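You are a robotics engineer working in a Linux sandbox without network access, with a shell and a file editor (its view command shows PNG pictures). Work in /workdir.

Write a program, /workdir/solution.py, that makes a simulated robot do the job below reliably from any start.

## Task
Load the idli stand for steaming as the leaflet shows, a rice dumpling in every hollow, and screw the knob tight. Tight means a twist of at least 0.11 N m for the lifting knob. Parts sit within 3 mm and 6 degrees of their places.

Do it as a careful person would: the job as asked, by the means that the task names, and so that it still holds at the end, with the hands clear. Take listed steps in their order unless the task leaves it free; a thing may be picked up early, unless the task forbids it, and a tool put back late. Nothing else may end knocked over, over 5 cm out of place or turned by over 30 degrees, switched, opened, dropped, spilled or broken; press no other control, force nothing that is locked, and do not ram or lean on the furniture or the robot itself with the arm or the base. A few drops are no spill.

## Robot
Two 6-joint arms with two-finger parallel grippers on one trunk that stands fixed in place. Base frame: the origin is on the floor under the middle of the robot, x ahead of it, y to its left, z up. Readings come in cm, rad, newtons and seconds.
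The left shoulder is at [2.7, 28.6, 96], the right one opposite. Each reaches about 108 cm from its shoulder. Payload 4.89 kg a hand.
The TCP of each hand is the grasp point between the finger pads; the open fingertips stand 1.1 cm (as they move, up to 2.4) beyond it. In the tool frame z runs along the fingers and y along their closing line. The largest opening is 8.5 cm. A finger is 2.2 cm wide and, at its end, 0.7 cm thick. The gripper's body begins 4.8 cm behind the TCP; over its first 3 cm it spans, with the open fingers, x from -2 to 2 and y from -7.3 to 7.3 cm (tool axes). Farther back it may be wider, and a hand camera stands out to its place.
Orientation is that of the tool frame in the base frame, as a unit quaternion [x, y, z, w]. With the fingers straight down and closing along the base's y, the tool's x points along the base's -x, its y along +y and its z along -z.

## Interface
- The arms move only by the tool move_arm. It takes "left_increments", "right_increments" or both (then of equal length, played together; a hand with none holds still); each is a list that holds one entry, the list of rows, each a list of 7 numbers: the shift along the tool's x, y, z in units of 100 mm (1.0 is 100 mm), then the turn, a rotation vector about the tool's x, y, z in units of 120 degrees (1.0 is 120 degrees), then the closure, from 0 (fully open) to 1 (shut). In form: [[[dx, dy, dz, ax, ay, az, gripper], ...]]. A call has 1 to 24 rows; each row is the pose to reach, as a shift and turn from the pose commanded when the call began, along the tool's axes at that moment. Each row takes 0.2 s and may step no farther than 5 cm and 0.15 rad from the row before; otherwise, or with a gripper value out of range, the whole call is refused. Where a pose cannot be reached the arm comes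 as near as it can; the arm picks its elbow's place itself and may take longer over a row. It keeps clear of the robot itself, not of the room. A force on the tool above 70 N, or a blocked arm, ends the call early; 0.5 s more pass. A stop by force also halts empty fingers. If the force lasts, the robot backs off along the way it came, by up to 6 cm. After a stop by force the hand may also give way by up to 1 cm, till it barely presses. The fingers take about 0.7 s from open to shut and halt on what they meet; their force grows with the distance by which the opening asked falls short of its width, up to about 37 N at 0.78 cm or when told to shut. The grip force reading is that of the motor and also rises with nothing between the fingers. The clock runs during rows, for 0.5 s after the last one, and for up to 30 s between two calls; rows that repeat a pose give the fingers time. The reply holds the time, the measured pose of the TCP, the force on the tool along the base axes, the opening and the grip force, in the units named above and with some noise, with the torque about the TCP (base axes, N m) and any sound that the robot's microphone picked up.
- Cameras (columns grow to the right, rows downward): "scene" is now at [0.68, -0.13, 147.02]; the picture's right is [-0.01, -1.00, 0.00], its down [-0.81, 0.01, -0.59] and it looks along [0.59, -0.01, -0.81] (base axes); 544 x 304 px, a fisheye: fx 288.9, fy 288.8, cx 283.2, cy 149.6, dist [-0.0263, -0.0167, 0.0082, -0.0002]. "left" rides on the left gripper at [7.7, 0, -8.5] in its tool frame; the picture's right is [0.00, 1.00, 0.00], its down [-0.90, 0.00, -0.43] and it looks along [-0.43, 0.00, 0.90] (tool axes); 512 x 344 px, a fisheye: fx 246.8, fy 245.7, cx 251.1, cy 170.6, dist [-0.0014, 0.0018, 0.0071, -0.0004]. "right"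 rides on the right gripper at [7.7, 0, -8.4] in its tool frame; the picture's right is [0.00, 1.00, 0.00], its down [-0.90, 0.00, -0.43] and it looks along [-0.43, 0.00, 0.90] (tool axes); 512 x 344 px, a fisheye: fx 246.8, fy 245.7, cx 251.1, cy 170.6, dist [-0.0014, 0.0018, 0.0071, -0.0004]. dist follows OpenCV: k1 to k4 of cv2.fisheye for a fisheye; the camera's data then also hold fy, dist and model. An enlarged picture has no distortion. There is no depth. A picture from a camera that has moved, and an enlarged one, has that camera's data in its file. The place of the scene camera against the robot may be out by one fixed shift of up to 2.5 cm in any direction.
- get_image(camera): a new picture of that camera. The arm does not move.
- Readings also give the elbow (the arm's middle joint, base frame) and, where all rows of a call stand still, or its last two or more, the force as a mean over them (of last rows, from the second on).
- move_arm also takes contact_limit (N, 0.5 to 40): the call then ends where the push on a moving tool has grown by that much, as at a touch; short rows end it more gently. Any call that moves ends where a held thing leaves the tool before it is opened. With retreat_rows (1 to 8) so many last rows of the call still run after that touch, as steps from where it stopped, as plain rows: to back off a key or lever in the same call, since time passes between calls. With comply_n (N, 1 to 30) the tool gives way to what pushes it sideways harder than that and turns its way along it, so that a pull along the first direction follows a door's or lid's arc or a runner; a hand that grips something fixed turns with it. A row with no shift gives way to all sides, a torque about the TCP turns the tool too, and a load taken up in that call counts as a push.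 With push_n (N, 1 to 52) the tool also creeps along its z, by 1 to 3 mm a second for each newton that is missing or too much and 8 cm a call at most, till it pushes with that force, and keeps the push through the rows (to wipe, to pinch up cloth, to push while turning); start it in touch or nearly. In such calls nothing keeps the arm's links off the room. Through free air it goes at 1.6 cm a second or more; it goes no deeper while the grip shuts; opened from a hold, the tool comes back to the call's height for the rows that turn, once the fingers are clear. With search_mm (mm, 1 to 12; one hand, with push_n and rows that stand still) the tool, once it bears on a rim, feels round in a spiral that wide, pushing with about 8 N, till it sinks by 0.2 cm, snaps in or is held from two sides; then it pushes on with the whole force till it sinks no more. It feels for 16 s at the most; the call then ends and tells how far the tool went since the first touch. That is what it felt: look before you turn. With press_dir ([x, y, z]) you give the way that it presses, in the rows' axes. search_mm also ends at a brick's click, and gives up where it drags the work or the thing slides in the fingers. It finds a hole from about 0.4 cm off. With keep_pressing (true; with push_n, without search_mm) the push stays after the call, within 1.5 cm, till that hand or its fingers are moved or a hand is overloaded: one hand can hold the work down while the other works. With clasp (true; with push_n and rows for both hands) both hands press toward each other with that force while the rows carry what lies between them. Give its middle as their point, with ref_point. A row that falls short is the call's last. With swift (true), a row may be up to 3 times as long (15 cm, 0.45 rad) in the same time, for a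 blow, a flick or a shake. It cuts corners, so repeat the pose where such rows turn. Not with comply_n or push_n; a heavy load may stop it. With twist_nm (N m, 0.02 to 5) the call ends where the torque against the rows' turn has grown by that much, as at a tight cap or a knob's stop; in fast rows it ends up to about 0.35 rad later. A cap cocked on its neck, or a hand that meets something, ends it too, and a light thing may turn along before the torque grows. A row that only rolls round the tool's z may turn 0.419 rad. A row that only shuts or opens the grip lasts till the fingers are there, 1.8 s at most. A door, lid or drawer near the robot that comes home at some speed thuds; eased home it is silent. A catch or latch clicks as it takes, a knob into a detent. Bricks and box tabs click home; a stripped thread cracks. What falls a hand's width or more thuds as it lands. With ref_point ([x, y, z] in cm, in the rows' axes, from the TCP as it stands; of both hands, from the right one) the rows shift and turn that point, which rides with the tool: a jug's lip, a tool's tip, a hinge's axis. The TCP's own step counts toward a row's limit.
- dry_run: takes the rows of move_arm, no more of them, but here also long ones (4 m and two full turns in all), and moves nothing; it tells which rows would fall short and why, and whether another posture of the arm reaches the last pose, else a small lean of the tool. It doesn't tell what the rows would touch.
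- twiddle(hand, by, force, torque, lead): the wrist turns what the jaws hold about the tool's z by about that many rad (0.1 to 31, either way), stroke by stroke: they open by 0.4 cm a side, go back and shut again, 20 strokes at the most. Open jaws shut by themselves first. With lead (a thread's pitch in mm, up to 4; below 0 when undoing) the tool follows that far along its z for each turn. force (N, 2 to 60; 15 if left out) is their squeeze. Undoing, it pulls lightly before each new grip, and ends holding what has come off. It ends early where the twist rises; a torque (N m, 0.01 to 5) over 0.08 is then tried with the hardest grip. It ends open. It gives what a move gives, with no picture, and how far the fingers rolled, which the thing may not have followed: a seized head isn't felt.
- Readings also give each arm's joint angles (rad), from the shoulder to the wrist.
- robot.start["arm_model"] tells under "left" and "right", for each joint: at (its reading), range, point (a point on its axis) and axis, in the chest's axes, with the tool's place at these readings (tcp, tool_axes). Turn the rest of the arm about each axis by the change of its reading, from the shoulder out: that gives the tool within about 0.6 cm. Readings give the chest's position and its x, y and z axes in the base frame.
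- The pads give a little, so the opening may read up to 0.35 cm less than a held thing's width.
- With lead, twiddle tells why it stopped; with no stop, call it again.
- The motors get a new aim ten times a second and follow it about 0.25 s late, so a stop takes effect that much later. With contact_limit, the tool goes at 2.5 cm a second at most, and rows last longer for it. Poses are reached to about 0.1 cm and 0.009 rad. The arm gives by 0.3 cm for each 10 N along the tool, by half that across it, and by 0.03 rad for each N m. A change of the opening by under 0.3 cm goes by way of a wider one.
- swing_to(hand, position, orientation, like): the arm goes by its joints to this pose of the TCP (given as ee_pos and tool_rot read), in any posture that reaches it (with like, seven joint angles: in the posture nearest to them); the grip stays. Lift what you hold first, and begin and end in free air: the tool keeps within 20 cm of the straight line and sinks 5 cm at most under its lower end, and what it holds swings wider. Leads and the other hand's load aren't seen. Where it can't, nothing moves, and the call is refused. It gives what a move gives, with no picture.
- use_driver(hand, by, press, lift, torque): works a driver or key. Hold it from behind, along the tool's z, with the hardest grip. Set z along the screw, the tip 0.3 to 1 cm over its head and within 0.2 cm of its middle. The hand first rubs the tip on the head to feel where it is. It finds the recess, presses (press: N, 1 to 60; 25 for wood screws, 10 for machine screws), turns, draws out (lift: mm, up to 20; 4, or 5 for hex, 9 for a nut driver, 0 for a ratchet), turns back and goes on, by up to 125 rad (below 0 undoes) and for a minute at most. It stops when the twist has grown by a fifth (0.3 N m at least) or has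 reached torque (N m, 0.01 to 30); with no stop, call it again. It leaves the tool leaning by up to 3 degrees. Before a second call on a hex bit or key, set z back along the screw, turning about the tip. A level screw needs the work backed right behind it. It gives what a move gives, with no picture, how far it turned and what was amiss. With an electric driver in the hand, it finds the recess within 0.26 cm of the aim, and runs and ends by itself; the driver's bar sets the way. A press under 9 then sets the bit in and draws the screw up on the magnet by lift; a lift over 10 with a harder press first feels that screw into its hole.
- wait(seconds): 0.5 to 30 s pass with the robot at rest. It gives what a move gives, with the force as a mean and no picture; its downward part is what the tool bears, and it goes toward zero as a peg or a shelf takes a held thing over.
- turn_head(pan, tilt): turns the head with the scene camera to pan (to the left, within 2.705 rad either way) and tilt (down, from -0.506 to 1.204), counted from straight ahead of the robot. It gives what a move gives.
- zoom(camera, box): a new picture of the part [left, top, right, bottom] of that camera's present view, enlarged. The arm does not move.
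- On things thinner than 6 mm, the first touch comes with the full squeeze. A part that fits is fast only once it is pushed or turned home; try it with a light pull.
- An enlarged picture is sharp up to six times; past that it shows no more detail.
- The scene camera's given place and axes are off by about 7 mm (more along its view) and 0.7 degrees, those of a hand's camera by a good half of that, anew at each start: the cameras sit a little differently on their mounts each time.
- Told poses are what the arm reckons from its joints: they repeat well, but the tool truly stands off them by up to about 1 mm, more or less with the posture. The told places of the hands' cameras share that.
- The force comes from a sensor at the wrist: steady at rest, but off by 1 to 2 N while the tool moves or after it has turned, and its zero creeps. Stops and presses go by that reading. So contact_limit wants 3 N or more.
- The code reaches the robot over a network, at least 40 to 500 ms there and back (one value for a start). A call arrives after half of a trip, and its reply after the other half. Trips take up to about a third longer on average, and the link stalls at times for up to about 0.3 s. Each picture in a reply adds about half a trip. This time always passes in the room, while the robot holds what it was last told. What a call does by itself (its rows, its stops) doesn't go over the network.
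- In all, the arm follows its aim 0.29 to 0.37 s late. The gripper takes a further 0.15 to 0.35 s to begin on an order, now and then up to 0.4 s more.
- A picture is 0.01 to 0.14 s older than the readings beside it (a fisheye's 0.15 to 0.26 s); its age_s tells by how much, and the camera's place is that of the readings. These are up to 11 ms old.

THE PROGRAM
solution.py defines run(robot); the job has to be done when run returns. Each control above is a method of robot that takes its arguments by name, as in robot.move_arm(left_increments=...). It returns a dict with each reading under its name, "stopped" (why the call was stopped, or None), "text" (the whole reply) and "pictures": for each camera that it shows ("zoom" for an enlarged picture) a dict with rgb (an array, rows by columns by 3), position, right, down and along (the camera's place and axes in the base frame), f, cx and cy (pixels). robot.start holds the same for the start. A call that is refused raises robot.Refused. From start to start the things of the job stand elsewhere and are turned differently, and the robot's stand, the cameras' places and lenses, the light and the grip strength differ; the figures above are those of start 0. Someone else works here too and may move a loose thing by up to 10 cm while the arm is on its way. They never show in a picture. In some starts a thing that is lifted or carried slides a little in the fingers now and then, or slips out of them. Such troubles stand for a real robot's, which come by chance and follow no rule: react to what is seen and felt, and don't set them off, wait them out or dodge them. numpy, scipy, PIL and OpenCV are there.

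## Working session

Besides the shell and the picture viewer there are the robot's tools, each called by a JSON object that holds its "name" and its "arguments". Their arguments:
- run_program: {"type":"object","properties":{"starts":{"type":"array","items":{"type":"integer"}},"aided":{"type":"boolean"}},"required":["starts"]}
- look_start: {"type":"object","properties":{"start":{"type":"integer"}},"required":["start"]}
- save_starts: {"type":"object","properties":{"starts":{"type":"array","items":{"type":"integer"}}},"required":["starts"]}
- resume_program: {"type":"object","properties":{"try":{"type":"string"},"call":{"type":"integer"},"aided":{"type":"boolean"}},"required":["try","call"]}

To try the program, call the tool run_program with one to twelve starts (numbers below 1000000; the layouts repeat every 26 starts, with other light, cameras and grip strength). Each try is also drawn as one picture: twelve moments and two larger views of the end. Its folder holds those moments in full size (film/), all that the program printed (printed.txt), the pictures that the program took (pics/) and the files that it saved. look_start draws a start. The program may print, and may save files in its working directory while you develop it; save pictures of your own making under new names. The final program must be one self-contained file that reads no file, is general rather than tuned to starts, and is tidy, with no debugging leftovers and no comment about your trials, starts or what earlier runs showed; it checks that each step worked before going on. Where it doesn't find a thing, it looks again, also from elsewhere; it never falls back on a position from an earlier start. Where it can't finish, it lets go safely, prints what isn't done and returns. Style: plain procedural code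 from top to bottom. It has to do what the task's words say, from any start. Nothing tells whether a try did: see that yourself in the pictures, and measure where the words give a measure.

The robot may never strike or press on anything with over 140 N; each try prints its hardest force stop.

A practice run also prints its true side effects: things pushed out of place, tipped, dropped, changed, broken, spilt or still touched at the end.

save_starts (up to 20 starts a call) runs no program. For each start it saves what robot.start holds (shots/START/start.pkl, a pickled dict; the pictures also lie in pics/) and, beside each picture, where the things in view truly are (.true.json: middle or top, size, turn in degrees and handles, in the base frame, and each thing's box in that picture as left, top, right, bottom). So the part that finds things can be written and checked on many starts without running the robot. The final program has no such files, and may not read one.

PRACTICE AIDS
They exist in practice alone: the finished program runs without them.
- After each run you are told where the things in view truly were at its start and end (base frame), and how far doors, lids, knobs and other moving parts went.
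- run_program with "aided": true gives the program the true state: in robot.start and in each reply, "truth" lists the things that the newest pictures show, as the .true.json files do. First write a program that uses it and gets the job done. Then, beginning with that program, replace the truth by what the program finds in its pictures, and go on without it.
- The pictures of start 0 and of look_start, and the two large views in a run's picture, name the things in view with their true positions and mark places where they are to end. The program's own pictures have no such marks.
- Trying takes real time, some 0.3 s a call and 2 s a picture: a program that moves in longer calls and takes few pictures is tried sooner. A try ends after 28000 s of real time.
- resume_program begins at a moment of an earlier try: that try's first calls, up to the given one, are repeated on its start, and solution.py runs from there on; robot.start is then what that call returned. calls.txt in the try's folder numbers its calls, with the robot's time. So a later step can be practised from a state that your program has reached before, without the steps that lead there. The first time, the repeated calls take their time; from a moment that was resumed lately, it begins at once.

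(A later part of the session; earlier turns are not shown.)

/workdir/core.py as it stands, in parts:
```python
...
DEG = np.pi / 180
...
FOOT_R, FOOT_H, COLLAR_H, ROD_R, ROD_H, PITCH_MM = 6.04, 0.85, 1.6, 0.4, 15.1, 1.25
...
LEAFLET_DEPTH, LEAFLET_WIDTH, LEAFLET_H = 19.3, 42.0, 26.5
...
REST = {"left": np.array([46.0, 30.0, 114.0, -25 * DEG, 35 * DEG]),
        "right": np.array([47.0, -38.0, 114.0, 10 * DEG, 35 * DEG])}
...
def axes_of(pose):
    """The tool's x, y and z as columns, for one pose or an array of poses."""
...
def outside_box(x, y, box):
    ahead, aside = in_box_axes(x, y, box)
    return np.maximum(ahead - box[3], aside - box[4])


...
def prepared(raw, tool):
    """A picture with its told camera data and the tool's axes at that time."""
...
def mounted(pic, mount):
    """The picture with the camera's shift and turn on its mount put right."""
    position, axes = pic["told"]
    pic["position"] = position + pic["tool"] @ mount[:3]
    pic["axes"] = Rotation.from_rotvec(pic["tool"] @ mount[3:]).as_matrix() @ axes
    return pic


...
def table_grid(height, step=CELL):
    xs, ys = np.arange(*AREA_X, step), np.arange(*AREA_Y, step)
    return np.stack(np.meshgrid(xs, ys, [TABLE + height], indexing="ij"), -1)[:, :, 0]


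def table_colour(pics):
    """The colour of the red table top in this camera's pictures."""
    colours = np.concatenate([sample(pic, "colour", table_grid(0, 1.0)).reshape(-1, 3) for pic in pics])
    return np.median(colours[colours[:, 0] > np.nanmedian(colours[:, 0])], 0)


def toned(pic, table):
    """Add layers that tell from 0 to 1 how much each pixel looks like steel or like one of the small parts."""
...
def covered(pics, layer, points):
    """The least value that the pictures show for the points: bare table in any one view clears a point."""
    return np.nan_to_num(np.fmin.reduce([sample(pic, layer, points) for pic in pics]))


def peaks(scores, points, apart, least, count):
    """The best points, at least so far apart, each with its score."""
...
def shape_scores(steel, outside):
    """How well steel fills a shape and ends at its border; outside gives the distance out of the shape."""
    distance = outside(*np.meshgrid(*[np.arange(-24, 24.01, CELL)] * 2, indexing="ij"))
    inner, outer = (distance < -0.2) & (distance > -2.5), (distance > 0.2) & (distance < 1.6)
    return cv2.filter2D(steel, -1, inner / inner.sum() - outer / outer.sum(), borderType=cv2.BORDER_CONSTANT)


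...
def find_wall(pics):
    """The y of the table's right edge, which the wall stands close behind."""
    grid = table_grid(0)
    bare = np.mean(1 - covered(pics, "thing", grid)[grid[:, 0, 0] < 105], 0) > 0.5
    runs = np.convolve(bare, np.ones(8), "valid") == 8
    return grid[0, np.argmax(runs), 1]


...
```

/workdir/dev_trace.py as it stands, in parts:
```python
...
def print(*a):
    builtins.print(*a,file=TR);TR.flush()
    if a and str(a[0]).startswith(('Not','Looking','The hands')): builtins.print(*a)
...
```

View /workdir/runs/036_start1011/film.png

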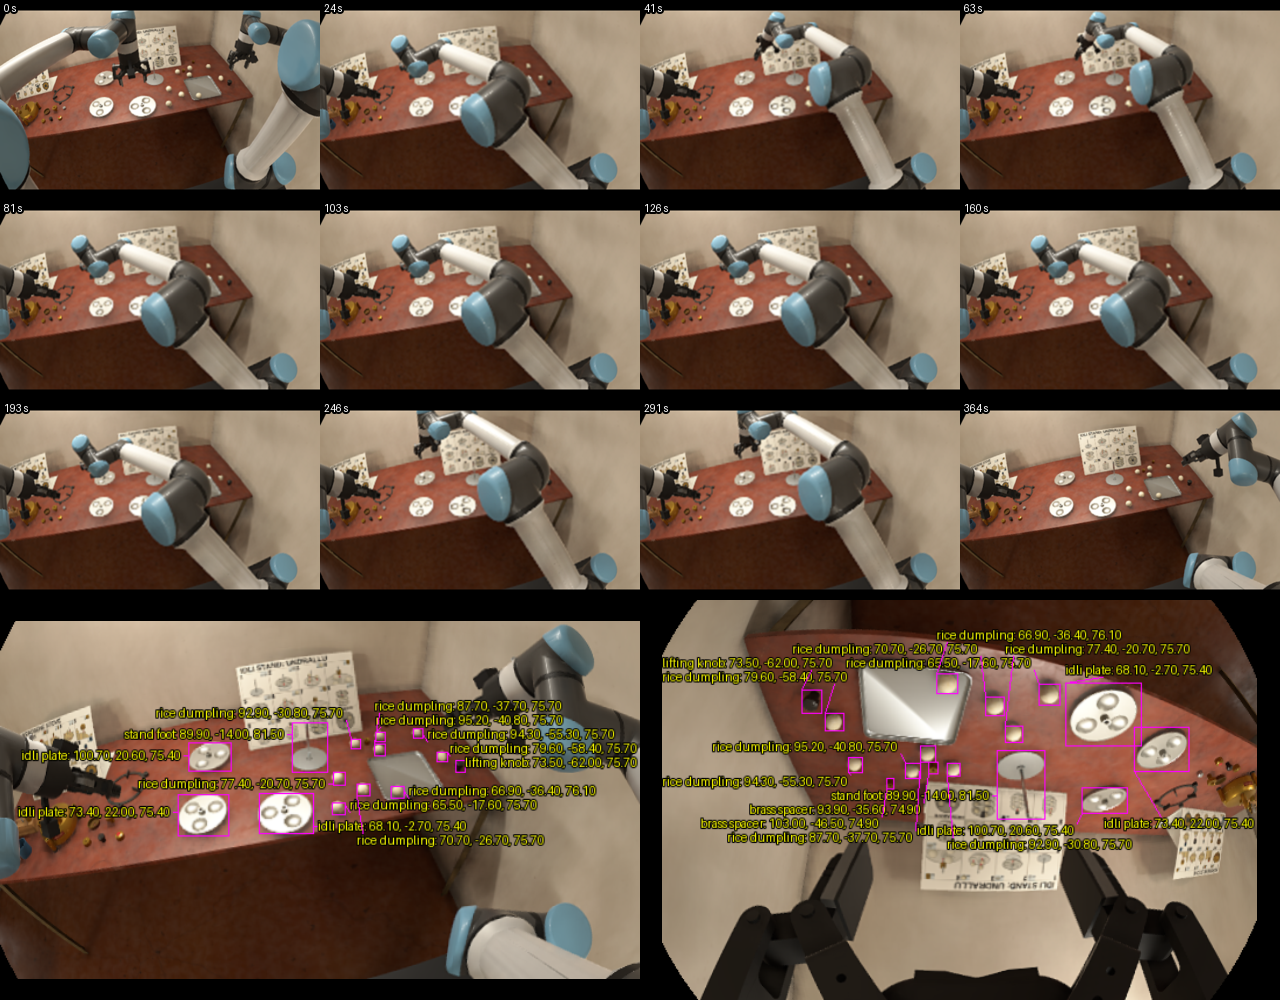

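```bash
cd /workdir && head -60 runs/036_start1011/calls.txt | cut -c1-200; ls runs/036_start1011/pics | head -60; cat t_show.py logs.py mont.py
```

```text
1 3.5 s move_arm
2 6.2 s move_arm
3 6.3 s zoom
4 6.5 s zoom
5 6.7 s zoom
6 6.9 s zoom
7 7.0 s zoom
8 12.6 s move_arm
9 12.7 s get_image
10 15.0 s move_arm
11 15.1 s get_image
12 17.7 s move_arm
13 17.8 s get_image
14 20.9 s move_arm
15 21.0 s get_image
16 24.0 s move_arm
17 24.1 s get_image
18 26.4 s move_arm
19 26.5 s get_image
20 29.1 s move_arm
21 29.3 s get_image
22 32.3 s move_arm
23 32.4 s get_image
24 35.5 s move_arm
25 35.6 s get_image
26 37.8 s move_arm
27 38.0 s get_image
28 40.6 s move_arm
29 40.7 s get_image
30 44.0 s move_arm
31 44.1 s get_image
32 46.1 s move_arm
33 51.4 s move_arm
34 51.5 s zoom
35 51.6 s zoom
36 51.9 s zoom
37 52.1 s zoom
38 52.3 s zoom
39 57.8 s move_arm
40 58.1 s get_image
41 60.4 s move_arm
42 60.5 s get_image
43 63.1 s move_arm
44 63.2 s get_image
45 66.3 s move_arm
46 66.4 s get_image
47 69.4 s move_arm
48 69.6 s get_image
49 71.8 s move_arm
50 71.9 s get_image
51 74.6 s move_arm
52 74.7 s get_image
53 77.7 s move_arm
54 77.8 s get_image
55 80.9 s move_arm
56 81.0 s get_image
57 83.2 s move_arm
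58 83.4 s get_image
59 86.0 s move_arm
60 86.1 s get_image
000_left.json
000_left.png
000_right.json
000_right.png
000_scene.json
000_scene.png
004_zoom.json
004_zoom.png
005_zoom.json
005_zoom.png
006_zoom.json
006_zoom.png
007_zoom.json
007_zoom.png
008_zoom.json
008_zoom.png
011_right.json
011_right.png
013_right.json
013_right.png
016_right.json
016_right.png
018_right.json
018_right.png
021_right.json
021_right.png
023_right.json
023_right.png
026_right.json
026_right.png
028_right.json
028_right.png
031_right.json
031_right.png
033_right.json
033_right.png
036_right.json
036_right.png
038_right.json
038_right.png
043_zoom.json
043_zoom.png
044_zoom.json
044_zoom.png
045_zoom.json
045_zoom.png
046_zoom.json
046_zoom.png
047_zoom.json
047_zoom.png
050_right.json
050_right.png
052_right.json
052_right.png
055_right.json
055_right.png
057_right.json
057_right.png
060_right.json
060_right.png
import sys
from logs import *
from mont import mont
d=sys.argv[1];ns=[int(a) for a in sys.argv[2:]]
L={e['n']:e for e in entries(d)}
ims=[]
for n in ns:
    e=L[n];im=cv2.imread(e['file']);cv2.putText(im,'%d %s'%(n,e['tag']),(5,18),0,.6,(0,255,0),1);ims.append(im)
mont(ims,'/tmp/show.png',3,512)
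import pickle,glob,os,json,numpy as np
from PIL import Image
import core
from core import *
def entries(d):
    L=pickle.load(open(d+'/log.pkl','rb'))
    F=[f for f in sorted(glob.glob(d+'/pics/*.png')) if not os.path.basename(f).startswith('000')]
    assert len(F)==len(L),(d,len(F),len(L))
    for e,f in zip(L,F):
        e['file']=f;e['job']['now']=e['now']
    return L
def pic_of(e,mount=None):
    j=e['job'];h=e['cam']
    raw=dict(e['pic'],rgb=np.array(Image.open(e['file']).convert('RGB')))
    p=mounted(prepared(raw,tool_axes(j,h)),j['mount'][h] if mount is None else mount)
    return toned(p,j['table'][h]) if h in j['table'] else p
def foot(e):
    s=[t for t in e['truth'] if t['name']=='stand foot'];return s[0] if s else None
def on_stand(e,kind):
    s=foot(e)
    return sorted([t for t in e['truth'] if kind in t['name'] and s and gap(t['centre'],s['centre'])<(1 if kind!='dumpling' else 6)],key=lambda t:t['centre'][2])
def surveys(L):
    cur=[]
    for e in L:
        if e['tag']=='close_pictures':
            cur.append(e)
            if len(cur)==8: yield cur;cur=[]
        else: cur=[]
def survey_pics(g):
    pics=[]
    for e in g:
        p=pic_of(e);p['rgb'][FINGERS_ROW:]=p['colour'][FINGERS_ROW:]=np.nan;pics.append(toned(p,e['job']['table'][e['cam']]))
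    return pics
import sys,cv2,numpy as np
def mont(files,out,cols,w=None,labels=None):
    ims=[cv2.imread(f) if isinstance(f,str) else f for f in files]
    if w: ims=[cv2.resize(i,(w,int(i.shape[0]*w/i.shape[1])),interpolation=cv2.INTER_AREA) for i in ims]
    H=max(i.shape[0] for i in ims);W=max(i.shape[1] for i in ims)
    rows=(len(ims)+cols-1)//cols
    M=np.zeros((rows*H,cols*W,3),np.uint8)
    for k,i in enumerate(ims):
        i=i.copy()
        lab=labels[k] if labels else (files[k].split('/')[-1][:-4] if isinstance(files[k],str) else str(k))
        cv2.putText(i,lab,(3,14),cv2.FONT_HERSHEY_SIMPLEX,0.45,(0,255,255),1)
        M[k//cols*H:k//cols*H+i.shape[0],k%cols*W:k%cols*W+i.shape[1]]=i
    cv2.imwrite(out,M)
if __name__=='__main__':
    mont(sys.argv[4:],sys.argv[1],int(sys.argv[2]),int(sys.argv[3]) or None)
```

```bash
cd /workdir && cat runs/036_start1011/pics/004_zoom.json; echo; cat runs/036_start1011/pics/011_right.json; echo; ls runs/036_start1011; python3 mont.py /tmp/show.png 3 512 runs/036_start1011/pics/00[4-8]_zoom.png runs/036_start1011/pics/011_right.png; cat dev_trace.py; cat build.py; cat sub.py; ls
```

```text
{"position": [35.93, 34.71, 116.48], "right": [0.4249, 0.9052, -0.0007], "down": [0.4455, -0.2085, 0.8707], "along": [0.7881, -0.3703, -0.4918], "f": 514.5, "cx": 155.0, "cy": 443.5, "age_s": 0.222}
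{"position": [69.92, 19.43, 99.79], "right": [-0.0366, 0.9993, -0.0039], "down": [0.5206, 0.0224, 0.8535], "along": [0.853, 0.0292, -0.5211], "f": 246.8, "cx": 251.1, "cy": 170.6, "fy": 245.7, "dist": [-0.0014, 0.0018, 0.0071, -0.0004], "model": "fisheye", "age_s": 0.219}
calls.txt
film
film.png
pics
printed.txt
solution.py
import pickle,sys,builtins,traceback
TR=open('trace.txt','w')
def print(*a):
    builtins.print(*a,file=TR);TR.flush()
    if a and str(a[0]).startswith(('Not','Looking','The hands')): builtins.print(*a)
LOG=[];TRUTH=[[]]
def _fmt(v):
    if isinstance(v,np.ndarray):
        if v.size>9: return ''
        if v.shape==(5,): return '[%.1f %.1f %.2f h%.0f l%.0f]'%(*v[:3],*(v[3:]/DEG))
        if v.shape==(3,3): return '(yaw %.1f tilt %.1f)'%(yaw_of(v)/DEG,np.arccos(min(v[2,2],1))/DEG)
        return str(np.round(v,2))
    if isinstance(v,(float,np.floating)): return '%.2f'%v
    if isinstance(v,dict) and 'told' in v: return ''
    if isinstance(v,dict): return _fmt(v['base']) if 'base' in v else ''
    if isinstance(v,(tuple,list)): return ' '.join(filter(None,map(_fmt,v)))[:160]
    if callable(v): return ''
    return str(v).replace('the force on the tool changed by as much as was asked; the commanded pose now l','contact|').split('|')[0][:130]
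JOB=[None]
def _trace(name,only=None):
    if name not in globals(): return
    f=globals()[name]
    def g(*a,**k):
        if isinstance(a[0],dict) and 'robot' in a[0]: JOB[0]=a[0]
        r=f(*a,**k)
        if only is None or only(r): print('%6.1f #%d'%(JOB[0]['now']['time'],ROBOT[0].n),name,*(['q%.2f'%QUAL[0]] if name in('measure','check_stand','count_if_on_rod') else []),_fmt([x for x in a if not isinstance(x,list)]),'->',_fmt(r))
        return r
    globals()[name]=g
for n in 'take_stock measure check_stand take_hold lower choose fit_mount count_if_on_rod hollow_scores find_round set_down turn_plate shift_stand twist_after resting_pose examine stand_up find_leaning lay_flat'.split(): _trace(n)
_pr=plan_righting
def plan_righting(*a):
    r=_pr(*a);print('   plan_righting',_fmt(r));return r
_pl=plan_lifting
def plan_lifting(*a):
    r=_pl(*a);print('   plan_lifting',_fmt(r));return r
for n in ('send',): _trace(n,lambda r:r)
_fit=fit
def fit(*a,**k):
    r=_fit(*a,**k);QUAL[0]=r[2];return r
QUAL=[0]
ROBOT=[None]
class Spy:
    def __init__(s,r): s.r=r;s.n=0;s.start=r.start;s.Refused=r.Refused
    def __getattr__(s,name):
        f=getattr(s.r,name)
        def g(**k):
            r=f(**k);s.n+=1
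            if name=='twiddle': print('   twiddle',r['stopped'],r.get('fingers rolled'),r[k['hand']+'_ee_pos'],r[k['hand']+'_ft_torque'],r[k['hand']+'_wrist_force'])
            if r.get('sound') or 'sound' in r['text']: print('   SOUND',[l for l in r['text'].split('\n') if 'sound' in l])
            if name in('get_image','zoom'):
                j=JOB[0];p={a:b for a,b in list(r['pictures'].values())[0].items() if a!='rgb'}
                fr=sys._getframe(2);fr=fr.f_back if fr.f_code.co_name=='view' else fr;T=r.get('truth') or []
                LOG.append(dict(tag=fr.f_code.co_name,n=s.n,cam=k['camera'],pic=p,truth=T,
                    now={a:b for a,b in j['now'].items() if a not in('pictures','text','truth','arm_model')},
                    job=pickle.loads(pickle.dumps({a:b for a,b in j.items() if a not in('robot','now')}))))
                if j['held'] and name=='get_image' and k['camera']==j['hand']:
                    h=k['camera'];P=np.array(j['now'][h+'_ee_pos']);A=tool_axes(j,h);kd=j['held']
                    c=[t for t in T if kd in t['name']]
                    if c:
                        t=min(c,key=lambda t:np.linalg.norm(np.array(t['centre'])-P))
                        nom=P+A@GRIP[kd][0]+[0,0,dict(plate=1.4,spacer=.95,knob=1.75,dumpling=1.68,foot=7.55)[kd]-GRIP[kd][1]]
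                        d=np.array(t['centre'])-nom;hd=pose_of(j,h)[3]
                        print('      held %s: ahead %.2f side %.2f up %.2f tilt %d yaw %d w %.2f'%(kd,d@bearing(hd),d@bearing(hd+np.pi/2),d[2],t['tilt'],t['yaw']-hd/DEG,j['now'][h+'_grip_width']))
                st=[t for t in T if t['name']=='stand foot']
                if st and j['plates'] and name=='get_image':
                    c=np.array(st[0]['centre']);on=[t for t in T if gap(t['centre'],c)<8 and t['centre'][2]>top_plate(j)[2] and t is not st[0]]
                    if on and not j['held']: print('      true:',c[:2],*['| %s r%.1f z%.1f y%d t%d'%(t['name'].split()[1][:2],gap(t['centre'],c),t['centre'][2],t['yaw']-90 if 'plate' in t['name'] else np.degrees(np.arctan2(*(np.array(t['centre'])-c)[1::-1])),t['tilt']) for t in on])
            return r
        return g
_run=run
def run(robot):
    ROBOT[0]=Spy(robot)
    _ls=load_stand
    def ls(job):
        JOB[0]=job
        return _ls(job)
    globals()['load_stand']=ls
    try: _run(ROBOT[0])
    except Exception: builtins.print(traceback.format_exc()[-600:]);print(traceback.format_exc())
    finally:
        pickle.dump(LOG,open('log.pkl','wb'))
import sys,glob
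parts=[open(f).read().strip('\n') for f in sorted(glob.glob('src/*.py'))]
parts+=[open(f).read().strip('\n') for f in sys.argv[1:]]
open('solution.py','w').write('\n\n\n'.join(parts)+'\n')
open('core.py','w').write('\n\n\n'.join(parts[:len(parts)-len(sys.argv[1:])])+'\n')
def sub(f,a,b):
    s=open('/workdir/src/'+f).read();assert s.count(a)==1,(f,a,s.count(a));open('/workdir/src/'+f,'w').write(s.replace(a,b))
def between(f,a,b,new):
    s=open('/workdir/src/'+f).read();i=s.index(a);k=s.index(b,i);open('/workdir/src/'+f,'w').write(s[:i]+new+s[k:])
build.py
core.py
dev.py
dev_collect.py
dev_drop.py
dev_lean.py
dev_right.py
dev_search.py
dev_slip.py
dev_step.py
dev_tq.py
dev_trace.py
dig.py
ds.py
lay.pkl
layouts.py
lib0.py
lint.py
logs.py
mont.py
mounts.pkl
mounts_f.pkl
pics
runs
shots
solution.py
src
start0
sub.py
t_bundle.py
t_cal.py
t_cal2.py
t_col.py
t_draw.py
t_end.py
t_find.py
t_fit.py
t_geo.py
t_knob.py
t_knob2.py
t_lay.py
t_lean.py
t_lean2.py
t_lie.py
t_lie2.py
t_lie3.py
t_meas.py
t_miss.py
t_occ.py
t_plan.py
t_plan2.py
t_right.py
t_rod.py
t_rodtip.py
t_show.py
t_slide.py
t_truth.py
t_yaw.py
t_yawplan.py
trace.txt
```

View /tmp/show.png

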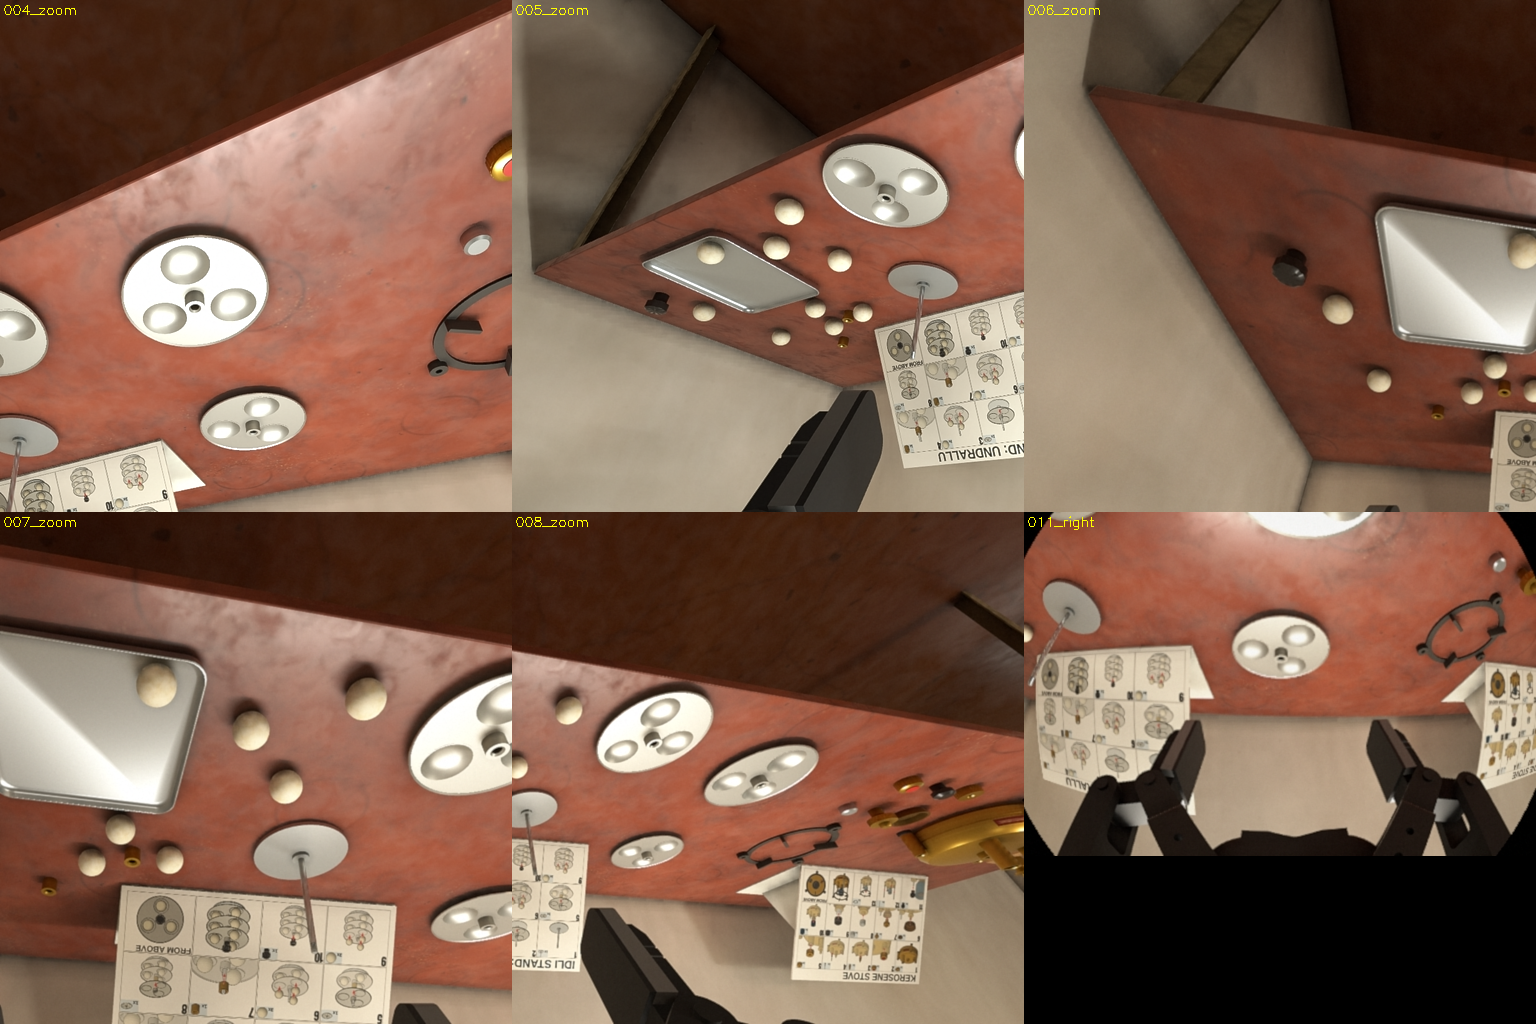

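```bash
cd /workdir && cat > t_first.py <<'EOF'
import glob,json,os,sys,numpy as np
from PIL import Image
import core
from core import *
def load(f):
    raw=json.load(open(f[:-4]+'.json'));raw['rgb']=np.array(Image.open(f).convert('RGB'))
    return mounted(prepared(raw,np.eye(3)),np.zeros(6))
def firsts():
    seen=set()
    for d in sorted(glob.glob('runs/0*'),reverse=True):
        s=d.split('start')[-1]
        if s in seen or not s.isdigit(): continue
        F=[f for f in sorted(glob.glob(d+'/pics/*.png')) if not os.path.basename(f).startswith('000')]
        if len(F)>9 and all('zoom' in f for f in F[:5]) and 'right' in F[5]:
            seen.add(s);yield d,F
def toned_first(F):
    out={}
    for hand,fs in(('left',F[:2]),('right',F[2:5])):
        own=[load(f) for f in fs];t=table_colour(own);out[hand]=[toned(p,t) for p in own],t
    return out
if __name__=='__main__':
  for d,F in firsts():
    T=toned_first(F);pics=T['left'][0]+T['right'][0]
    def top(pics):
        steel=covered(pics,'steel',table_grid(FOOT_H))
        sc=shape_scores(steel,lambda x,y:np.hypot(x,y)-FOOT_R)
        return ' '.join('(%3.0f %3.0f %.2f)'%(p[0],p[1],s) for p,s in peaks(sc,table_grid(0),1.7*FOOT_R,0,2))
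    print(d[5:].ljust(14),'both',top(pics),'| L',top(T['left'][0]),'| R',top(T['right'][0]),flush=True)
EOF
python3 t_first.py
```

```text
036_start1017  both ( 78 -16 0.95) ( 91   3 0.49) | L ( 78 -16 0.96) ( 67 -84 0.44) | R ( 78 -16 0.99) ( 80  28 0.41)
036_start1016  both ( 77  -8 0.88) ( 70  14 0.44) | L ( 77  -8 0.98) ( 79 -33 0.40) | R ( 77  -8 0.98) ( 63 -74 0.45)
036_start1015  both ( 89 -11 0.87) ( 67 -84 0.50) | L ( 89 -11 0.98) ( 72 -42 0.41) | R ( 89 -12 0.98) ( 79 -84 0.46)
036_start1014  both ( 78 -13 0.93) ( 77  30 0.46) | L ( 78 -13 0.97) ( 76 -48 0.41) | R ( 77 -13 0.97) ( 76  34 0.41)
036_start1013  both ( 79  -7 0.70) ( 70  13 0.47) | L ( 79  -6 0.98) ( 78 -42 0.42) | R ( 80  -8 0.99) ( 63 -74 0.46)
036_start1012  both ( 80  -8 0.80) ( 69  12 0.50) | L ( 79  -7 0.98) ( 67 -44 0.41) | R ( 81  -8 0.99) ( 63 -74 0.48)
036_start1011  both (101  20 0.66) ( 70  -2 0.63) | L ( 92 -16 0.97) (129 -84 0.41) | R ( 89 -13 0.99) ( 74  26 0.41)
036_start1010  both ( 87   6 0.81) ( 69   9 0.46) | L ( 87   6 0.97) (121 -85 0.42) | R ( 88   5 0.97) ( 63 -74 0.47)
035_start1009  both ( 85 -18 0.82) (104  18 0.54) | L ( 85 -18 0.98) ( 92 -62 0.46) | R ( 86 -18 0.99) ( 71 -47 0.40)
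035_start1008  both ( 87  -4 0.94) ( 92  18 0.44) | L ( 87  -3 0.98) ( 70 -47 0.41) | R ( 87  -4 0.97) ( 91  21 0.40)
035_start1007  both ( 67  -8 0.81) ( 99  27 0.52) | L ( 67  -8 0.99) ( 89 -58 0.48) | R ( 66  -8 0.84) ( 63 -74 0.49)
035_start1006  both ( 87 -15 0.93) ( 78   4 0.47) | L ( 87 -15 0.98) ( 79 -48 0.40) | R ( 87 -15 0.98) ( 80 -47 0.41)
035_start1005  both ( 91 -21 0.94) ( 73   8 0.45) | L ( 91 -21 0.95) ( 70 -38 0.40) | R ( 92 -22 0.98) ( 72  12 0.40)
035_start1004  both ( 76  -6 0.80) ( 89  20 0.46) | L ( 77  -6 0.98) ( 70 -42 0.40) | R ( 76  -7 0.97) ( 63 -73 0.51)
035_start1003  both ( 85  -6 0.94) (128 -84 0.41) | L ( 85  -6 0.98) (128 -84 0.41) | R ( 85  -6 0.98) ( 63 -73 0.45)
035_start1002  both ( 78 -19 0.57) ( 87  -1 0.52) | L ( 77 -18 0.93) (128 -85 0.43) | R ( 78 -20 0.97) (128 -86 0.48)
035_start1001  both ( 86 -15 0.70) ( 90   2 0.53) | L ( 85 -14 0.95) ( 69 -17 0.42) | R ( 87 -15 0.98) ( 81 -47 0.40)
035_start1000  both ( 73 -23 0.93) ( 77  33 0.45) | L ( 74 -24 0.96) (129 -84 0.41) | R ( 73 -23 0.92) ( 72  11 0.43)
034_start71    both ( 66  -8 0.85) ( 71  14 0.45) | L ( 66  -8 0.99) ( 86 -56 0.46) | R ( 67  -8 0.88) ( 63 -74 0.46)
034_start70    both ( 87 -14 0.63) ( 96  24 0.48) | L ( 86 -13 0.94) (100  25 0.41) | R ( 87 -15 0.98) ( 80 -47 0.42)
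034_start69    both ( 90 -21 0.88) ( 75  32 0.50) | L ( 90 -20 0.97) ( 69 -37 0.40) | R ( 90 -21 0.97) (130  50 0.44)
034_start68    both ( 77  -6 0.97) ( 72  10 0.45) | L ( 77  -6 0.98) ( 63 -72 0.40) | R ( 77  -6 0.98) ( 63 -74 0.48)
034_start67    both ( 85  -5 0.85) (117   8 0.42) | L ( 85  -5 0.98) ( 97  33 0.41) | R ( 85  -6 0.98) ( 63 -73 0.44)
034_start66    both ( 78 -20 0.93) ( 92  26 0.52) | L ( 78 -20 0.95) ( 91  -3 0.41) | R ( 78 -20 0.99) ( 78 -84 0.46)
033_start65    both ( 86 -16 0.69) ( 89   4 0.52) | L ( 85 -15 0.94) ( 70 -17 0.41) | R ( 87 -16 0.97) ( 81 -47 0.40)
033_start64    both ( 74 -23 0.90) ( 91   2 0.46) | L ( 74 -23 0.97) ( 81 -50 0.40) | R ( 73 -22 0.91) ( 72  12 0.41)
033_start60    both ( 89  -7 0.96) ( 73  28 0.48) | L ( 89  -7 0.96) ( 92  16 0.40) | R ( 89  -7 0.98) ( 71  25 0.40)
029_start63    both ( 77 -19 0.67) ( 78  32 0.55) | L ( 78 -18 0.98) ( 80 -47 0.43) | R ( 77 -20 0.98) ( 89  13 0.42)
029_start62    both ( 85  -9 0.92) (105  27 0.55) | L ( 84  -9 0.99) ( 85 -32 0.43) | R ( 85  -9 0.97) ( 63 -74 0.41)
029_start61    both ( 86 -14 0.84) ( 98  35 0.56) | L ( 85 -14 0.98) (128 -85 0.47) | R ( 86 -13 0.98) ( 63 -73 0.47)
026_start59    both ( 88 -10 0.95) ( 74   5 0.42) | L ( 88  -9 0.99) ( 71 -48 0.40) | R ( 89 -10 0.98) ( 93  26 0.41)
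026_start58    both ( 81  -5 0.90) ( 70  40 0.49) | L ( 81  -5 0.98) ( 81 -33 0.40) | R ( 81  -5 0.98) ( 63 -74 0.45)
026_start57    both ( 86 -14 0.81) (101   8 0.62) | L ( 86 -15 0.93) (124 -84 0.42) | R ( 87 -14 0.94) (129 -84 0.55)
026_start56    both ( 81  -7 0.97) ( 75   9 0.43) | L ( 81  -6 0.98) ( 93  24 0.41) | R ( 81  -7 0.98) ( 63 -74 0.45)
026_start55    both ( 78 -16 0.83) ( 67 -84 0.54) | L ( 77 -16 0.98) ( 69 -65 0.43) | R ( 79 -16 0.99) (128 -85 0.52)
026_start22    both ( 87   6 0.83) ( 93  30 0.48) | L ( 87   6 0.97) ( 92  32 0.41) | R ( 86   6 0.98) ( 63 -74 0.48)
025_start9     both ( 85 -14 0.97) ( 99   8 0.44) | L ( 85 -14 0.98) ( 99   7 0.41) | R ( 85 -14 0.99) (129  13 0.44)
025_start8     both ( 89  -7 0.91) ( 91  17 0.45) | L ( 89  -7 0.97) ( 71   4 0.40) | R ( 89  -7 0.99) ( 87  17 0.39)
025_start7     both ( 87  -9 0.92) ( 66  32 0.49) | L ( 87  -9 0.94) ( 92  27 0.42) | R ( 87 -10 0.99) ( 95  30 0.41)
025_start6     both ( 81  -4 0.71) ( 71  40 0.53) | L ( 80  -4 0.99) (103  26 0.41) | R ( 82  -5 0.99) ( 63 -74 0.42)
024_start5     both ( 86 -14 0.85) ( 67 -84 0.45) | L ( 86 -14 0.93) ( 97   9 0.41) | R ( 86 -14 0.95) (129 -84 0.50)
024_start4     both ( 80  -6 0.87) ( 67  32 0.43) | L ( 80  -6 0.96) ( 62 -70 0.41) | R ( 81  -6 0.99) ( 63 -74 0.46)
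024_start3     both ( 79 -16 0.98) ( 67 -84 0.54) | L ( 78 -16 0.98) ( 67 -84 0.49) | R ( 79 -16 0.98) (128 -85 0.51)
024_start2     both ( 76  -8 0.92) (105  25 0.47) | L ( 76  -8 0.97) (107  22 0.41) | R ( 76  -8 0.97) ( 63 -74 0.51)
024_start1     both ( 90 -11 0.93) (128 -84 0.55) | L ( 90 -10 0.98) (129 -85 0.46) | R ( 91 -11 0.98) (128 -84 0.52)
024_start0     both ( 78 -12 0.87) ( 77  34 0.46) | L ( 78 -12 0.97) ( 75 -47 0.43) | R ( 79 -13 0.95) (129  17 0.46)
023_start54    both ( 77  -8 0.83) (103  23 0.44) | L ( 77  -8 0.99) (107  24 0.40) | R ( 77  -9 0.99) (103  23 0.41)
023_start52    both ( 78 -12 0.91) ( 76   5 0.45) | L ( 79 -12 0.97) (128 -85 0.42) | R ( 78 -13 0.97) ( 77  35 0.41)
023_start25    both ( 80  -7 0.95) ( 89  17 0.51) | L ( 80  -7 0.97) ( 80 -43 0.42) | R ( 81  -7 0.99) ( 63 -74 0.48)
023_start24    both ( 80  -7 0.62) ( 89  24 0.53) | L ( 80  -6 0.97) ( 68 -41 0.41) | R ( 81  -8 0.98) ( 63 -74 0.46)
023_start23    both ( 89 -14 0.88) (105   1 0.44) | L ( 90 -14 0.98) (127 -85 0.41) | R ( 89 -14 0.98) (102  22 0.40)
023_start21    both ( 83 -18 0.71) (101  18 0.60) | L ( 85 -18 0.99) ( 92 -62 0.45) | R ( 83 -19 0.99) (129  50 0.42)
022_start20    both ( 87  -4 0.86) ( 71   3 0.44) | L ( 87  -3 0.96) ( 69 -47 0.41) | R ( 87  -4 0.98) ( 87  17 0.41)
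022_start19    both ( 66  -8 0.82) ( 98  30 0.53) | L ( 65  -8 0.98) ( 86 -56 0.49) | R ( 67  -8 0.83) ( 63 -74 0.47)
022_start18    both ( 87 -15 0.97) (101  25 0.48) | L ( 87 -15 0.98) (101  24 0.41) | R ( 88 -15 0.99) ( 80 -47 0.40)
022_start17    both ( 91 -21 0.87) ( 92   4 0.48) | L ( 91 -21 0.97) ( 69 -38 0.40) | R ( 92 -21 0.98) ( 80 -47 0.40)
022_start15    both ( 86  -6 0.98) (102  33 0.46) | L ( 86  -6 0.98) ( 76 -43 0.41) | R ( 86  -6 0.98) ( 63 -73 0.45)
022_start14    both ( 79 -20 0.93) (128 -85 0.51) | L ( 79 -20 0.97) (128 -85 0.49) | R ( 79 -20 0.97) (129 -85 0.47)
022_start13    both ( 87 -15 0.98) (129 -84 0.45) | L ( 87 -15 0.97) (129 -84 0.45) | R ( 87 -15 0.99) ( 71  34 0.41)
022_start12    both ( 73 -22 0.92) ( 73  10 0.44) | L ( 73 -21 0.98) ( 88   6 0.41) | R ( 73 -22 0.91) ( 70 -47 0.40)
017_start11    both ( 78 -20 0.98) (128 -85 0.44) | L ( 78 -20 0.96) (128 -85 0.44) | R ( 78 -20 0.97) ( 79  37 0.40)
017_start10    both ( 83 -10 0.87) (101  24 0.49) | L ( 83  -9 0.97) ( 83 -32 0.43) | R ( 82 -10 0.95) ( 63 -73 0.46)
```

```bash
cd /workdir && cat > t_first2.py <<'EOF'
from t_first import *
import pickle
def box(pics):
    grid=table_grid(0);steel=covered(pics,'steel',grid);found=[]
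    for turn in np.arange(-18,19,3)*DEG:
        sc=shape_scores(steel,lambda x,y:outside_box(x,y,[0,0,turn,LEAFLET_DEPTH/2,LEAFLET_WIDTH/2]))
        found+=[(s,at[0],at[1],turn/DEG) for at,s in peaks(sc,grid,1,0,1)]
    return '%.2f(%5.1f %5.1f %3.0f)'%max(found)
for d,F in firsts():
    T=toned_first(F);L,R=T['left'][0],T['right'][0]
    ref=''
    if os.path.exists(d+'/log.pkl'):
        E=pickle.load(open(d+'/log.pkl','rb'));j=E[-1]['job']
        Rm=[]
        for p in R:
            q=dict(p);q['tool']=axes_of(REST['right']);Rm.append(mounted(q,j['mount']['right']))
        ref='cal wall %.1f leaflet %s'%(find_wall(Rm),np.round(np.array(j['leaflet'][:3])*[1,1,1/DEG],1))
    print(d[5:].ljust(14),'wall both %.1f R %.1f'%(find_wall(L+R),find_wall(R)),'| both',box(L+R),'L',box(L),'R',box(R),ref,flush=True)
EOF
python3 t_first2.py
```

```text
036_start1017  wall both -80.0 R -78.4 | both 0.58(113.0 -26.8   9) L 0.55(113.0 -26.8   9) R 0.52(124.6 -28.4   0) 
036_start1016  wall both -68.8 R -68.8 | both 0.67(113.8 -13.2   0) L 0.57(113.0 -13.2  -3) R 0.54(113.8 -13.2   0) 
036_start1015  wall both -78.8 R -78.8 | both 0.67(110.2 -10.8   3) L 0.54(110.2 -10.4   3) R 0.52(109.8 -10.8   3) 
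036_start1014  wall both -74.4 R -74.0 | both 0.65(120.6  -6.8  -9) L 0.54(120.6  -6.8  -6) R 0.54(119.0  -6.8  -6) 
036_start1013  wall both -70.0 R -70.0 | both 0.61(112.6  -1.2   0) L 0.52(111.4  -0.8   0) R 0.54(112.6  -1.6   0) 
036_start1012  wall both -69.6 R -69.2 | both 0.63(111.4  -1.2   0) L 0.47(109.8  -0.8  -3) R 0.50(111.4  -1.2   0) 
036_start1011  wall both -77.6 R -72.8 | both 0.54(113.4 -16.4   0) L 0.53(113.4 -16.4   0) R 0.50(110.6 -14.4   0) 
036_start1010  wall both -69.2 R -69.2 | both 0.66(113.0  -6.8  -6) L 0.52(111.8  -6.4  -6) R 0.52(113.0  -6.8  -6) 
035_start1009  wall both -74.4 R -74.4 | both 0.63(113.0 -18.0   3) L 0.53(111.4 -18.4   0) R 0.54(124.6 -18.0   0) 
035_start1008  wall both -73.6 R -73.6 | both 0.70(113.0 -12.8   3) L 0.56(112.6 -12.8   3) R 0.52(113.0 -12.8   3) 
035_start1007  wall both -68.8 R -68.8 | both 0.68(115.8  -9.6   6) L 0.55(115.8  -9.6   6) R 0.50(113.4 -10.0   6) 
035_start1006  wall both -74.4 R -74.4 | both 0.70(113.8 -10.8   3) L 0.56(113.4 -11.2   3) R 0.51(113.8 -10.8   3) 
035_start1005  wall both -74.4 R -74.4 | both 0.69(112.6  -5.6  -3) L 0.53(112.2  -5.6  -3) R 0.51(112.6  -6.0  -3) 
035_start1004  wall both -68.4 R -68.4 | both 0.61(108.6  -4.4  -3) L 0.50(108.6  -4.0  -3) R 0.51(107.8  -4.8   0) 
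035_start1003  wall both -69.2 R -69.2 | both 0.65(117.8  -9.2 -18) L 0.47(117.4  -8.8 -18) R 0.54(124.2  -4.0   0) 
035_start1002  wall both -79.2 R -79.2 | both 0.62( 74.6 -36.4   0) L 0.58( 74.6 -36.4   0) R 0.52( 75.0 -36.4   0) 
035_start1001  wall both -75.6 R -75.6 | both 0.63(115.4 -10.8   3) L 0.55(112.6 -10.4   3) R 0.51(115.4 -10.8   3) 
035_start1000  wall both -77.6 R -74.0 | both 0.68(112.6  -8.0   3) L 0.53(112.6  -8.0   3) R 0.49(111.0  -8.4   3) 
034_start71    wall both -69.2 R -69.2 | both 0.65(115.0  -9.6   6) L 0.54(113.4  -9.6   3) R 0.52(115.0 -10.0   6) cal wall -69.2 leaflet [115.   -9.6   6. ]
034_start70    wall both -74.4 R -74.4 | both 0.59(113.4 -10.4   3) L 0.56(111.8  -9.6   3) R 0.52(113.4 -10.8   3) cal wall -74.0 leaflet [113.8 -10.8   3. ]
034_start69    wall both -73.2 R -73.2 | both 0.68(111.4  -5.6  -6) L 0.53(111.4  -5.2  -6) R 0.53(110.6  -5.6  -3) cal wall -74.0 leaflet [112.2  -5.6  -3. ]
034_start68    wall both -68.8 R -68.8 | both 0.68(109.4  -4.8  -3) L 0.53(109.0  -4.4  -3) R 0.53(109.0  -4.8   0) cal wall -69.2 leaflet [109.4  -4.8   0. ]
034_start67    wall both -68.4 R -68.4 | both 0.58(117.4  -8.4 -18) L 0.48(117.4  -7.6 -15) R 0.54(117.4  -8.8 -18) cal wall -69.2 leaflet [117.4  -9.6 -18. ]
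034_start66    wall both -78.8 R -78.8 | both 0.64(112.6 -11.2  -6) L 0.56( 75.0 -38.4   0) R 0.52(111.8 -10.8  -3) cal wall -79.6 leaflet [113.  -11.6  -6. ]
033_start65    wall both -74.0 R -74.0 | both 0.64(114.6 -10.8   3) L 0.55(112.2 -10.8   3) R 0.53(114.6 -10.8   3) cal wall -74.4 leaflet [114.6 -10.8   3. ]
033_start64    wall both -76.0 R -74.0 | both 0.66(113.0  -8.0   3) L 0.53(113.0  -8.0   3) R 0.50(111.4  -7.6   3) cal wall -74.4 leaflet [112.2  -7.2   3. ]
033_start60    wall both -74.0 R -74.0 | both 0.67(110.2  -9.6   0) L 0.52(110.2  -9.6   0) R 0.54(109.8  -9.6   0) cal wall -74.0 leaflet [110.6 -10.    0. ]
029_start63    wall both -74.4 R -74.4 | both 0.57(113.0 -17.2  15) L 0.58(113.0 -17.2  15) R 0.49(124.6 -20.0   0) cal wall -74.4 leaflet [113.  -18.4  15. ]
029_start62    wall both -69.6 R -69.6 | both 0.68(118.2  -9.6  -6) L 0.53(116.6  -9.6  -6) R 0.51(118.2  -9.2  -6) cal wall -69.2 leaflet [116.2  -9.6  -6. ]
029_start61    wall both -70.8 R -68.8 | both 0.64(121.0 -11.6  -9) L 0.58(120.2 -12.0  -9) R 0.55(121.0 -10.8  -9) cal wall -69.2 leaflet [119.8 -11.2  -9. ]
026_start59    wall both -74.8 R -74.8 | both 0.67(113.4 -10.8   6) L 0.54(113.4 -10.4   6) R 0.49(124.6 -10.4   0) cal wall -74.4 leaflet [113.4 -10.8   6. ]
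026_start58    wall both -69.2 R -69.2 | both 0.65(109.8  -5.2   6) L 0.51(109.8  -5.2   6) R 0.52(108.6  -4.8   6) cal wall -69.2 leaflet [109.8  -5.2   6. ]
026_start57    wall both -79.2 R -79.2 | both 0.60(118.2 -27.2   0) L 0.52(116.2 -27.2  -3) R 0.52(124.6 -27.2   0) cal wall -79.2 leaflet [118.2 -27.2   0. ]
026_start56    wall both -69.6 R -69.2 | both 0.71(114.2  -0.4  -3) L 0.52(114.2  -0.4  -3) R 0.53(113.8  -0.8  -3) cal wall -69.2 leaflet [114.2  -0.4  -3. ]
026_start55    wall both -79.2 R -79.2 | both 0.52(113.8 -25.6   9) L 0.56(111.8 -25.6   9) R 0.52(124.2 -29.2   0) cal wall -79.2 leaflet [113.8 -25.6   9. ]
026_start22    wall both -69.2 R -69.2 | both 0.67(111.8  -6.4  -6) L 0.52(111.8  -6.4  -6) R 0.52(111.4  -6.4  -6) cal wall -69.2 leaflet [111.8  -6.4  -6. ]
025_start9     wall both -69.6 R -69.6 | both 0.70(119.4 -11.2  -6) L 0.53(119.0 -11.2  -6) R 0.53(119.4 -11.2  -6) cal wall -69.2 leaflet [119.4 -11.2  -6. ]
025_start8     wall both -74.0 R -74.0 | both 0.67(109.8  -9.6   0) L 0.53(109.0  -9.6   0) R 0.55(109.8  -9.6   0) cal wall -74.0 leaflet [109.8  -9.6   0. ]
025_start7     wall both -74.0 R -74.0 | both 0.66(112.2 -10.4   6) L 0.54(111.8 -10.8   6) R 0.50(112.2 -10.4   6) cal wall -74.0 leaflet [112.2 -10.4   6. ]
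025_start6     wall both -69.6 R -69.6 | both 0.63(109.8  -4.8   6) L 0.54(107.8  -4.8   6) R 0.51(110.2  -5.2   6) cal wall -69.2 leaflet [109.8  -4.8   6. ]
024_start5     wall both -78.0 R -78.0 | both 0.63(116.6 -26.0  -3) L 0.53(116.6 -25.6  -3) R 0.51(124.6 -27.6   0) cal wall -78.8 leaflet [116.6 -26.   -3. ]
024_start4     wall both -69.6 R -69.6 | both 0.68(113.8   0.0  -3) L 0.51(112.6   0.0  -3) R 0.53(113.8   0.0  -3) cal wall -69.2 leaflet [113.8   0.   -3. ]
024_start3     wall both -79.6 R -78.8 | both 0.60(113.8 -26.4   9) L 0.56(113.8 -26.4   9) R 0.51(124.6 -29.2   0) cal wall -79.2 leaflet [113.8 -26.4   9. ]
024_start2     wall both -68.8 R -68.4 | both 0.66(112.6 -13.2  -3) L 0.56(112.6 -13.6  -3) R 0.52(111.8 -12.8   0) cal wall -69.2 leaflet [112.6 -13.2  -3. ]
024_start1     wall both -78.8 R -78.8 | both 0.70(111.4 -10.4   3) L 0.55(111.0 -10.4   3) R 0.52(111.4 -10.4   3) cal wall -79.2 leaflet [111.4 -10.4   3. ]
024_start0     wall both -73.6 R -73.6 | both 0.66(120.6  -6.8  -9) L 0.54(119.4  -6.4  -6) R 0.54(120.6  -6.8  -9) cal wall -74.0 leaflet [120.6  -6.8  -9. ]
023_start54    wall both -70.4 R -70.4 | both 0.60(113.8 -13.6   0) L 0.56(113.0 -12.8  -3) R 0.54(113.8 -14.4   0) cal wall -69.6 leaflet [113.8 -13.6   0. ]
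023_start52    wall both -74.0 R -74.0 | both 0.65(120.6  -6.8  -6) L 0.54(120.6  -6.4  -6) R 0.53(119.4  -7.2  -6) cal wall -74.0 leaflet [120.6  -6.8  -6. ]
023_start25    wall both -69.6 R -69.6 | both 0.66(114.6  -0.8   0) L 0.52(113.4  -1.2   0) R 0.53(114.6  -0.4   0) cal wall -69.2 leaflet [114.6  -0.8   0. ]
023_start24    wall both -69.6 R -69.6 | both 0.55(111.0  -1.6   0) L 0.48(110.6   0.4  -3) R 0.52(111.0  -1.6   0) cal wall -69.2 leaflet [111.   -1.6   0. ]
023_start23    wall both -74.8 R -74.8 | both 0.65(111.0 -15.2   3) L 0.54(111.0 -14.8   3) R 0.52(110.6 -15.6   3) cal wall -74.4 leaflet [111.  -15.2   3. ]
023_start21    wall both -74.4 R -74.4 | both 0.65(111.4 -18.0   0) L 0.52(111.4 -18.0   0) R 0.50(109.0 -18.4   0) cal wall -74.0 leaflet [111.4 -18.    0. ]
022_start20    wall both -74.0 R -74.0 | both 0.68(112.6 -13.2   6) L 0.56(111.8 -13.2   3) R 0.52(112.6 -13.2   3) cal wall -74.0 leaflet [112.6 -13.2   6. ]
022_start19    wall both -69.2 R -69.2 | both 0.57(114.6  -9.6   6) L 0.55(112.6  -8.8   6) R 0.53(114.6 -10.0   6) cal wall -69.2 leaflet [114.6  -9.6   6. ]
022_start18    wall both -74.4 R -74.4 | both 0.69(114.2 -11.2   3) L 0.56(113.8 -11.2   3) R 0.53(114.2 -10.8   3) cal wall -74.8 leaflet [114.2 -11.2   3. ]
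022_start17    wall both -74.0 R -74.0 | both 0.68(113.0  -5.6  -3) L 0.52(111.8  -5.6  -6) R 0.52(113.0  -5.2  -3) cal wall -74.0 leaflet [113.   -5.6  -3. ]
022_start15    wall both -69.2 R -69.2 | both 0.71(119.0  -9.2 -18) L 0.51(119.0  -9.2 -18) R 0.53(124.6  -4.0   0) cal wall -69.2 leaflet [119.   -9.2 -18. ]
022_start14    wall both -78.4 R -78.4 | both 0.67(114.2 -11.6  -6) L 0.55(114.2 -11.6  -6) R 0.51( 75.4 -36.0   0) cal wall -79.2 leaflet [114.2 -11.6  -6. ]
022_start13    wall both -74.8 R -74.8 | both 0.71(114.6 -10.8   3) L 0.56(114.6 -10.8   3) R 0.51(114.6 -10.8   3) cal wall -74.4 leaflet [114.6 -10.8   3. ]
022_start12    wall both -74.4 R -74.4 | both 0.66(111.4  -6.8   6) L 0.53(110.6  -6.8   3) R 0.48(111.4  -7.2   3) cal wall -74.0 leaflet [111.4  -6.8   6. ]
017_start11    wall both -75.2 R -74.4 | both 0.57(114.2 -18.4  15) L 0.55(114.2 -18.4  15) R 0.51(124.2 -20.4   0) cal wall -74.0 leaflet [113.8 -18.   18. ]
017_start10    wall both -68.8 R -68.4 | both 0.68(115.0  -9.6  -6) L 0.54(115.0  -9.6  -6) R 0.53(114.2  -9.2  -6) cal wall -69.2 leaflet [116.6  -9.2  -6. ]
```

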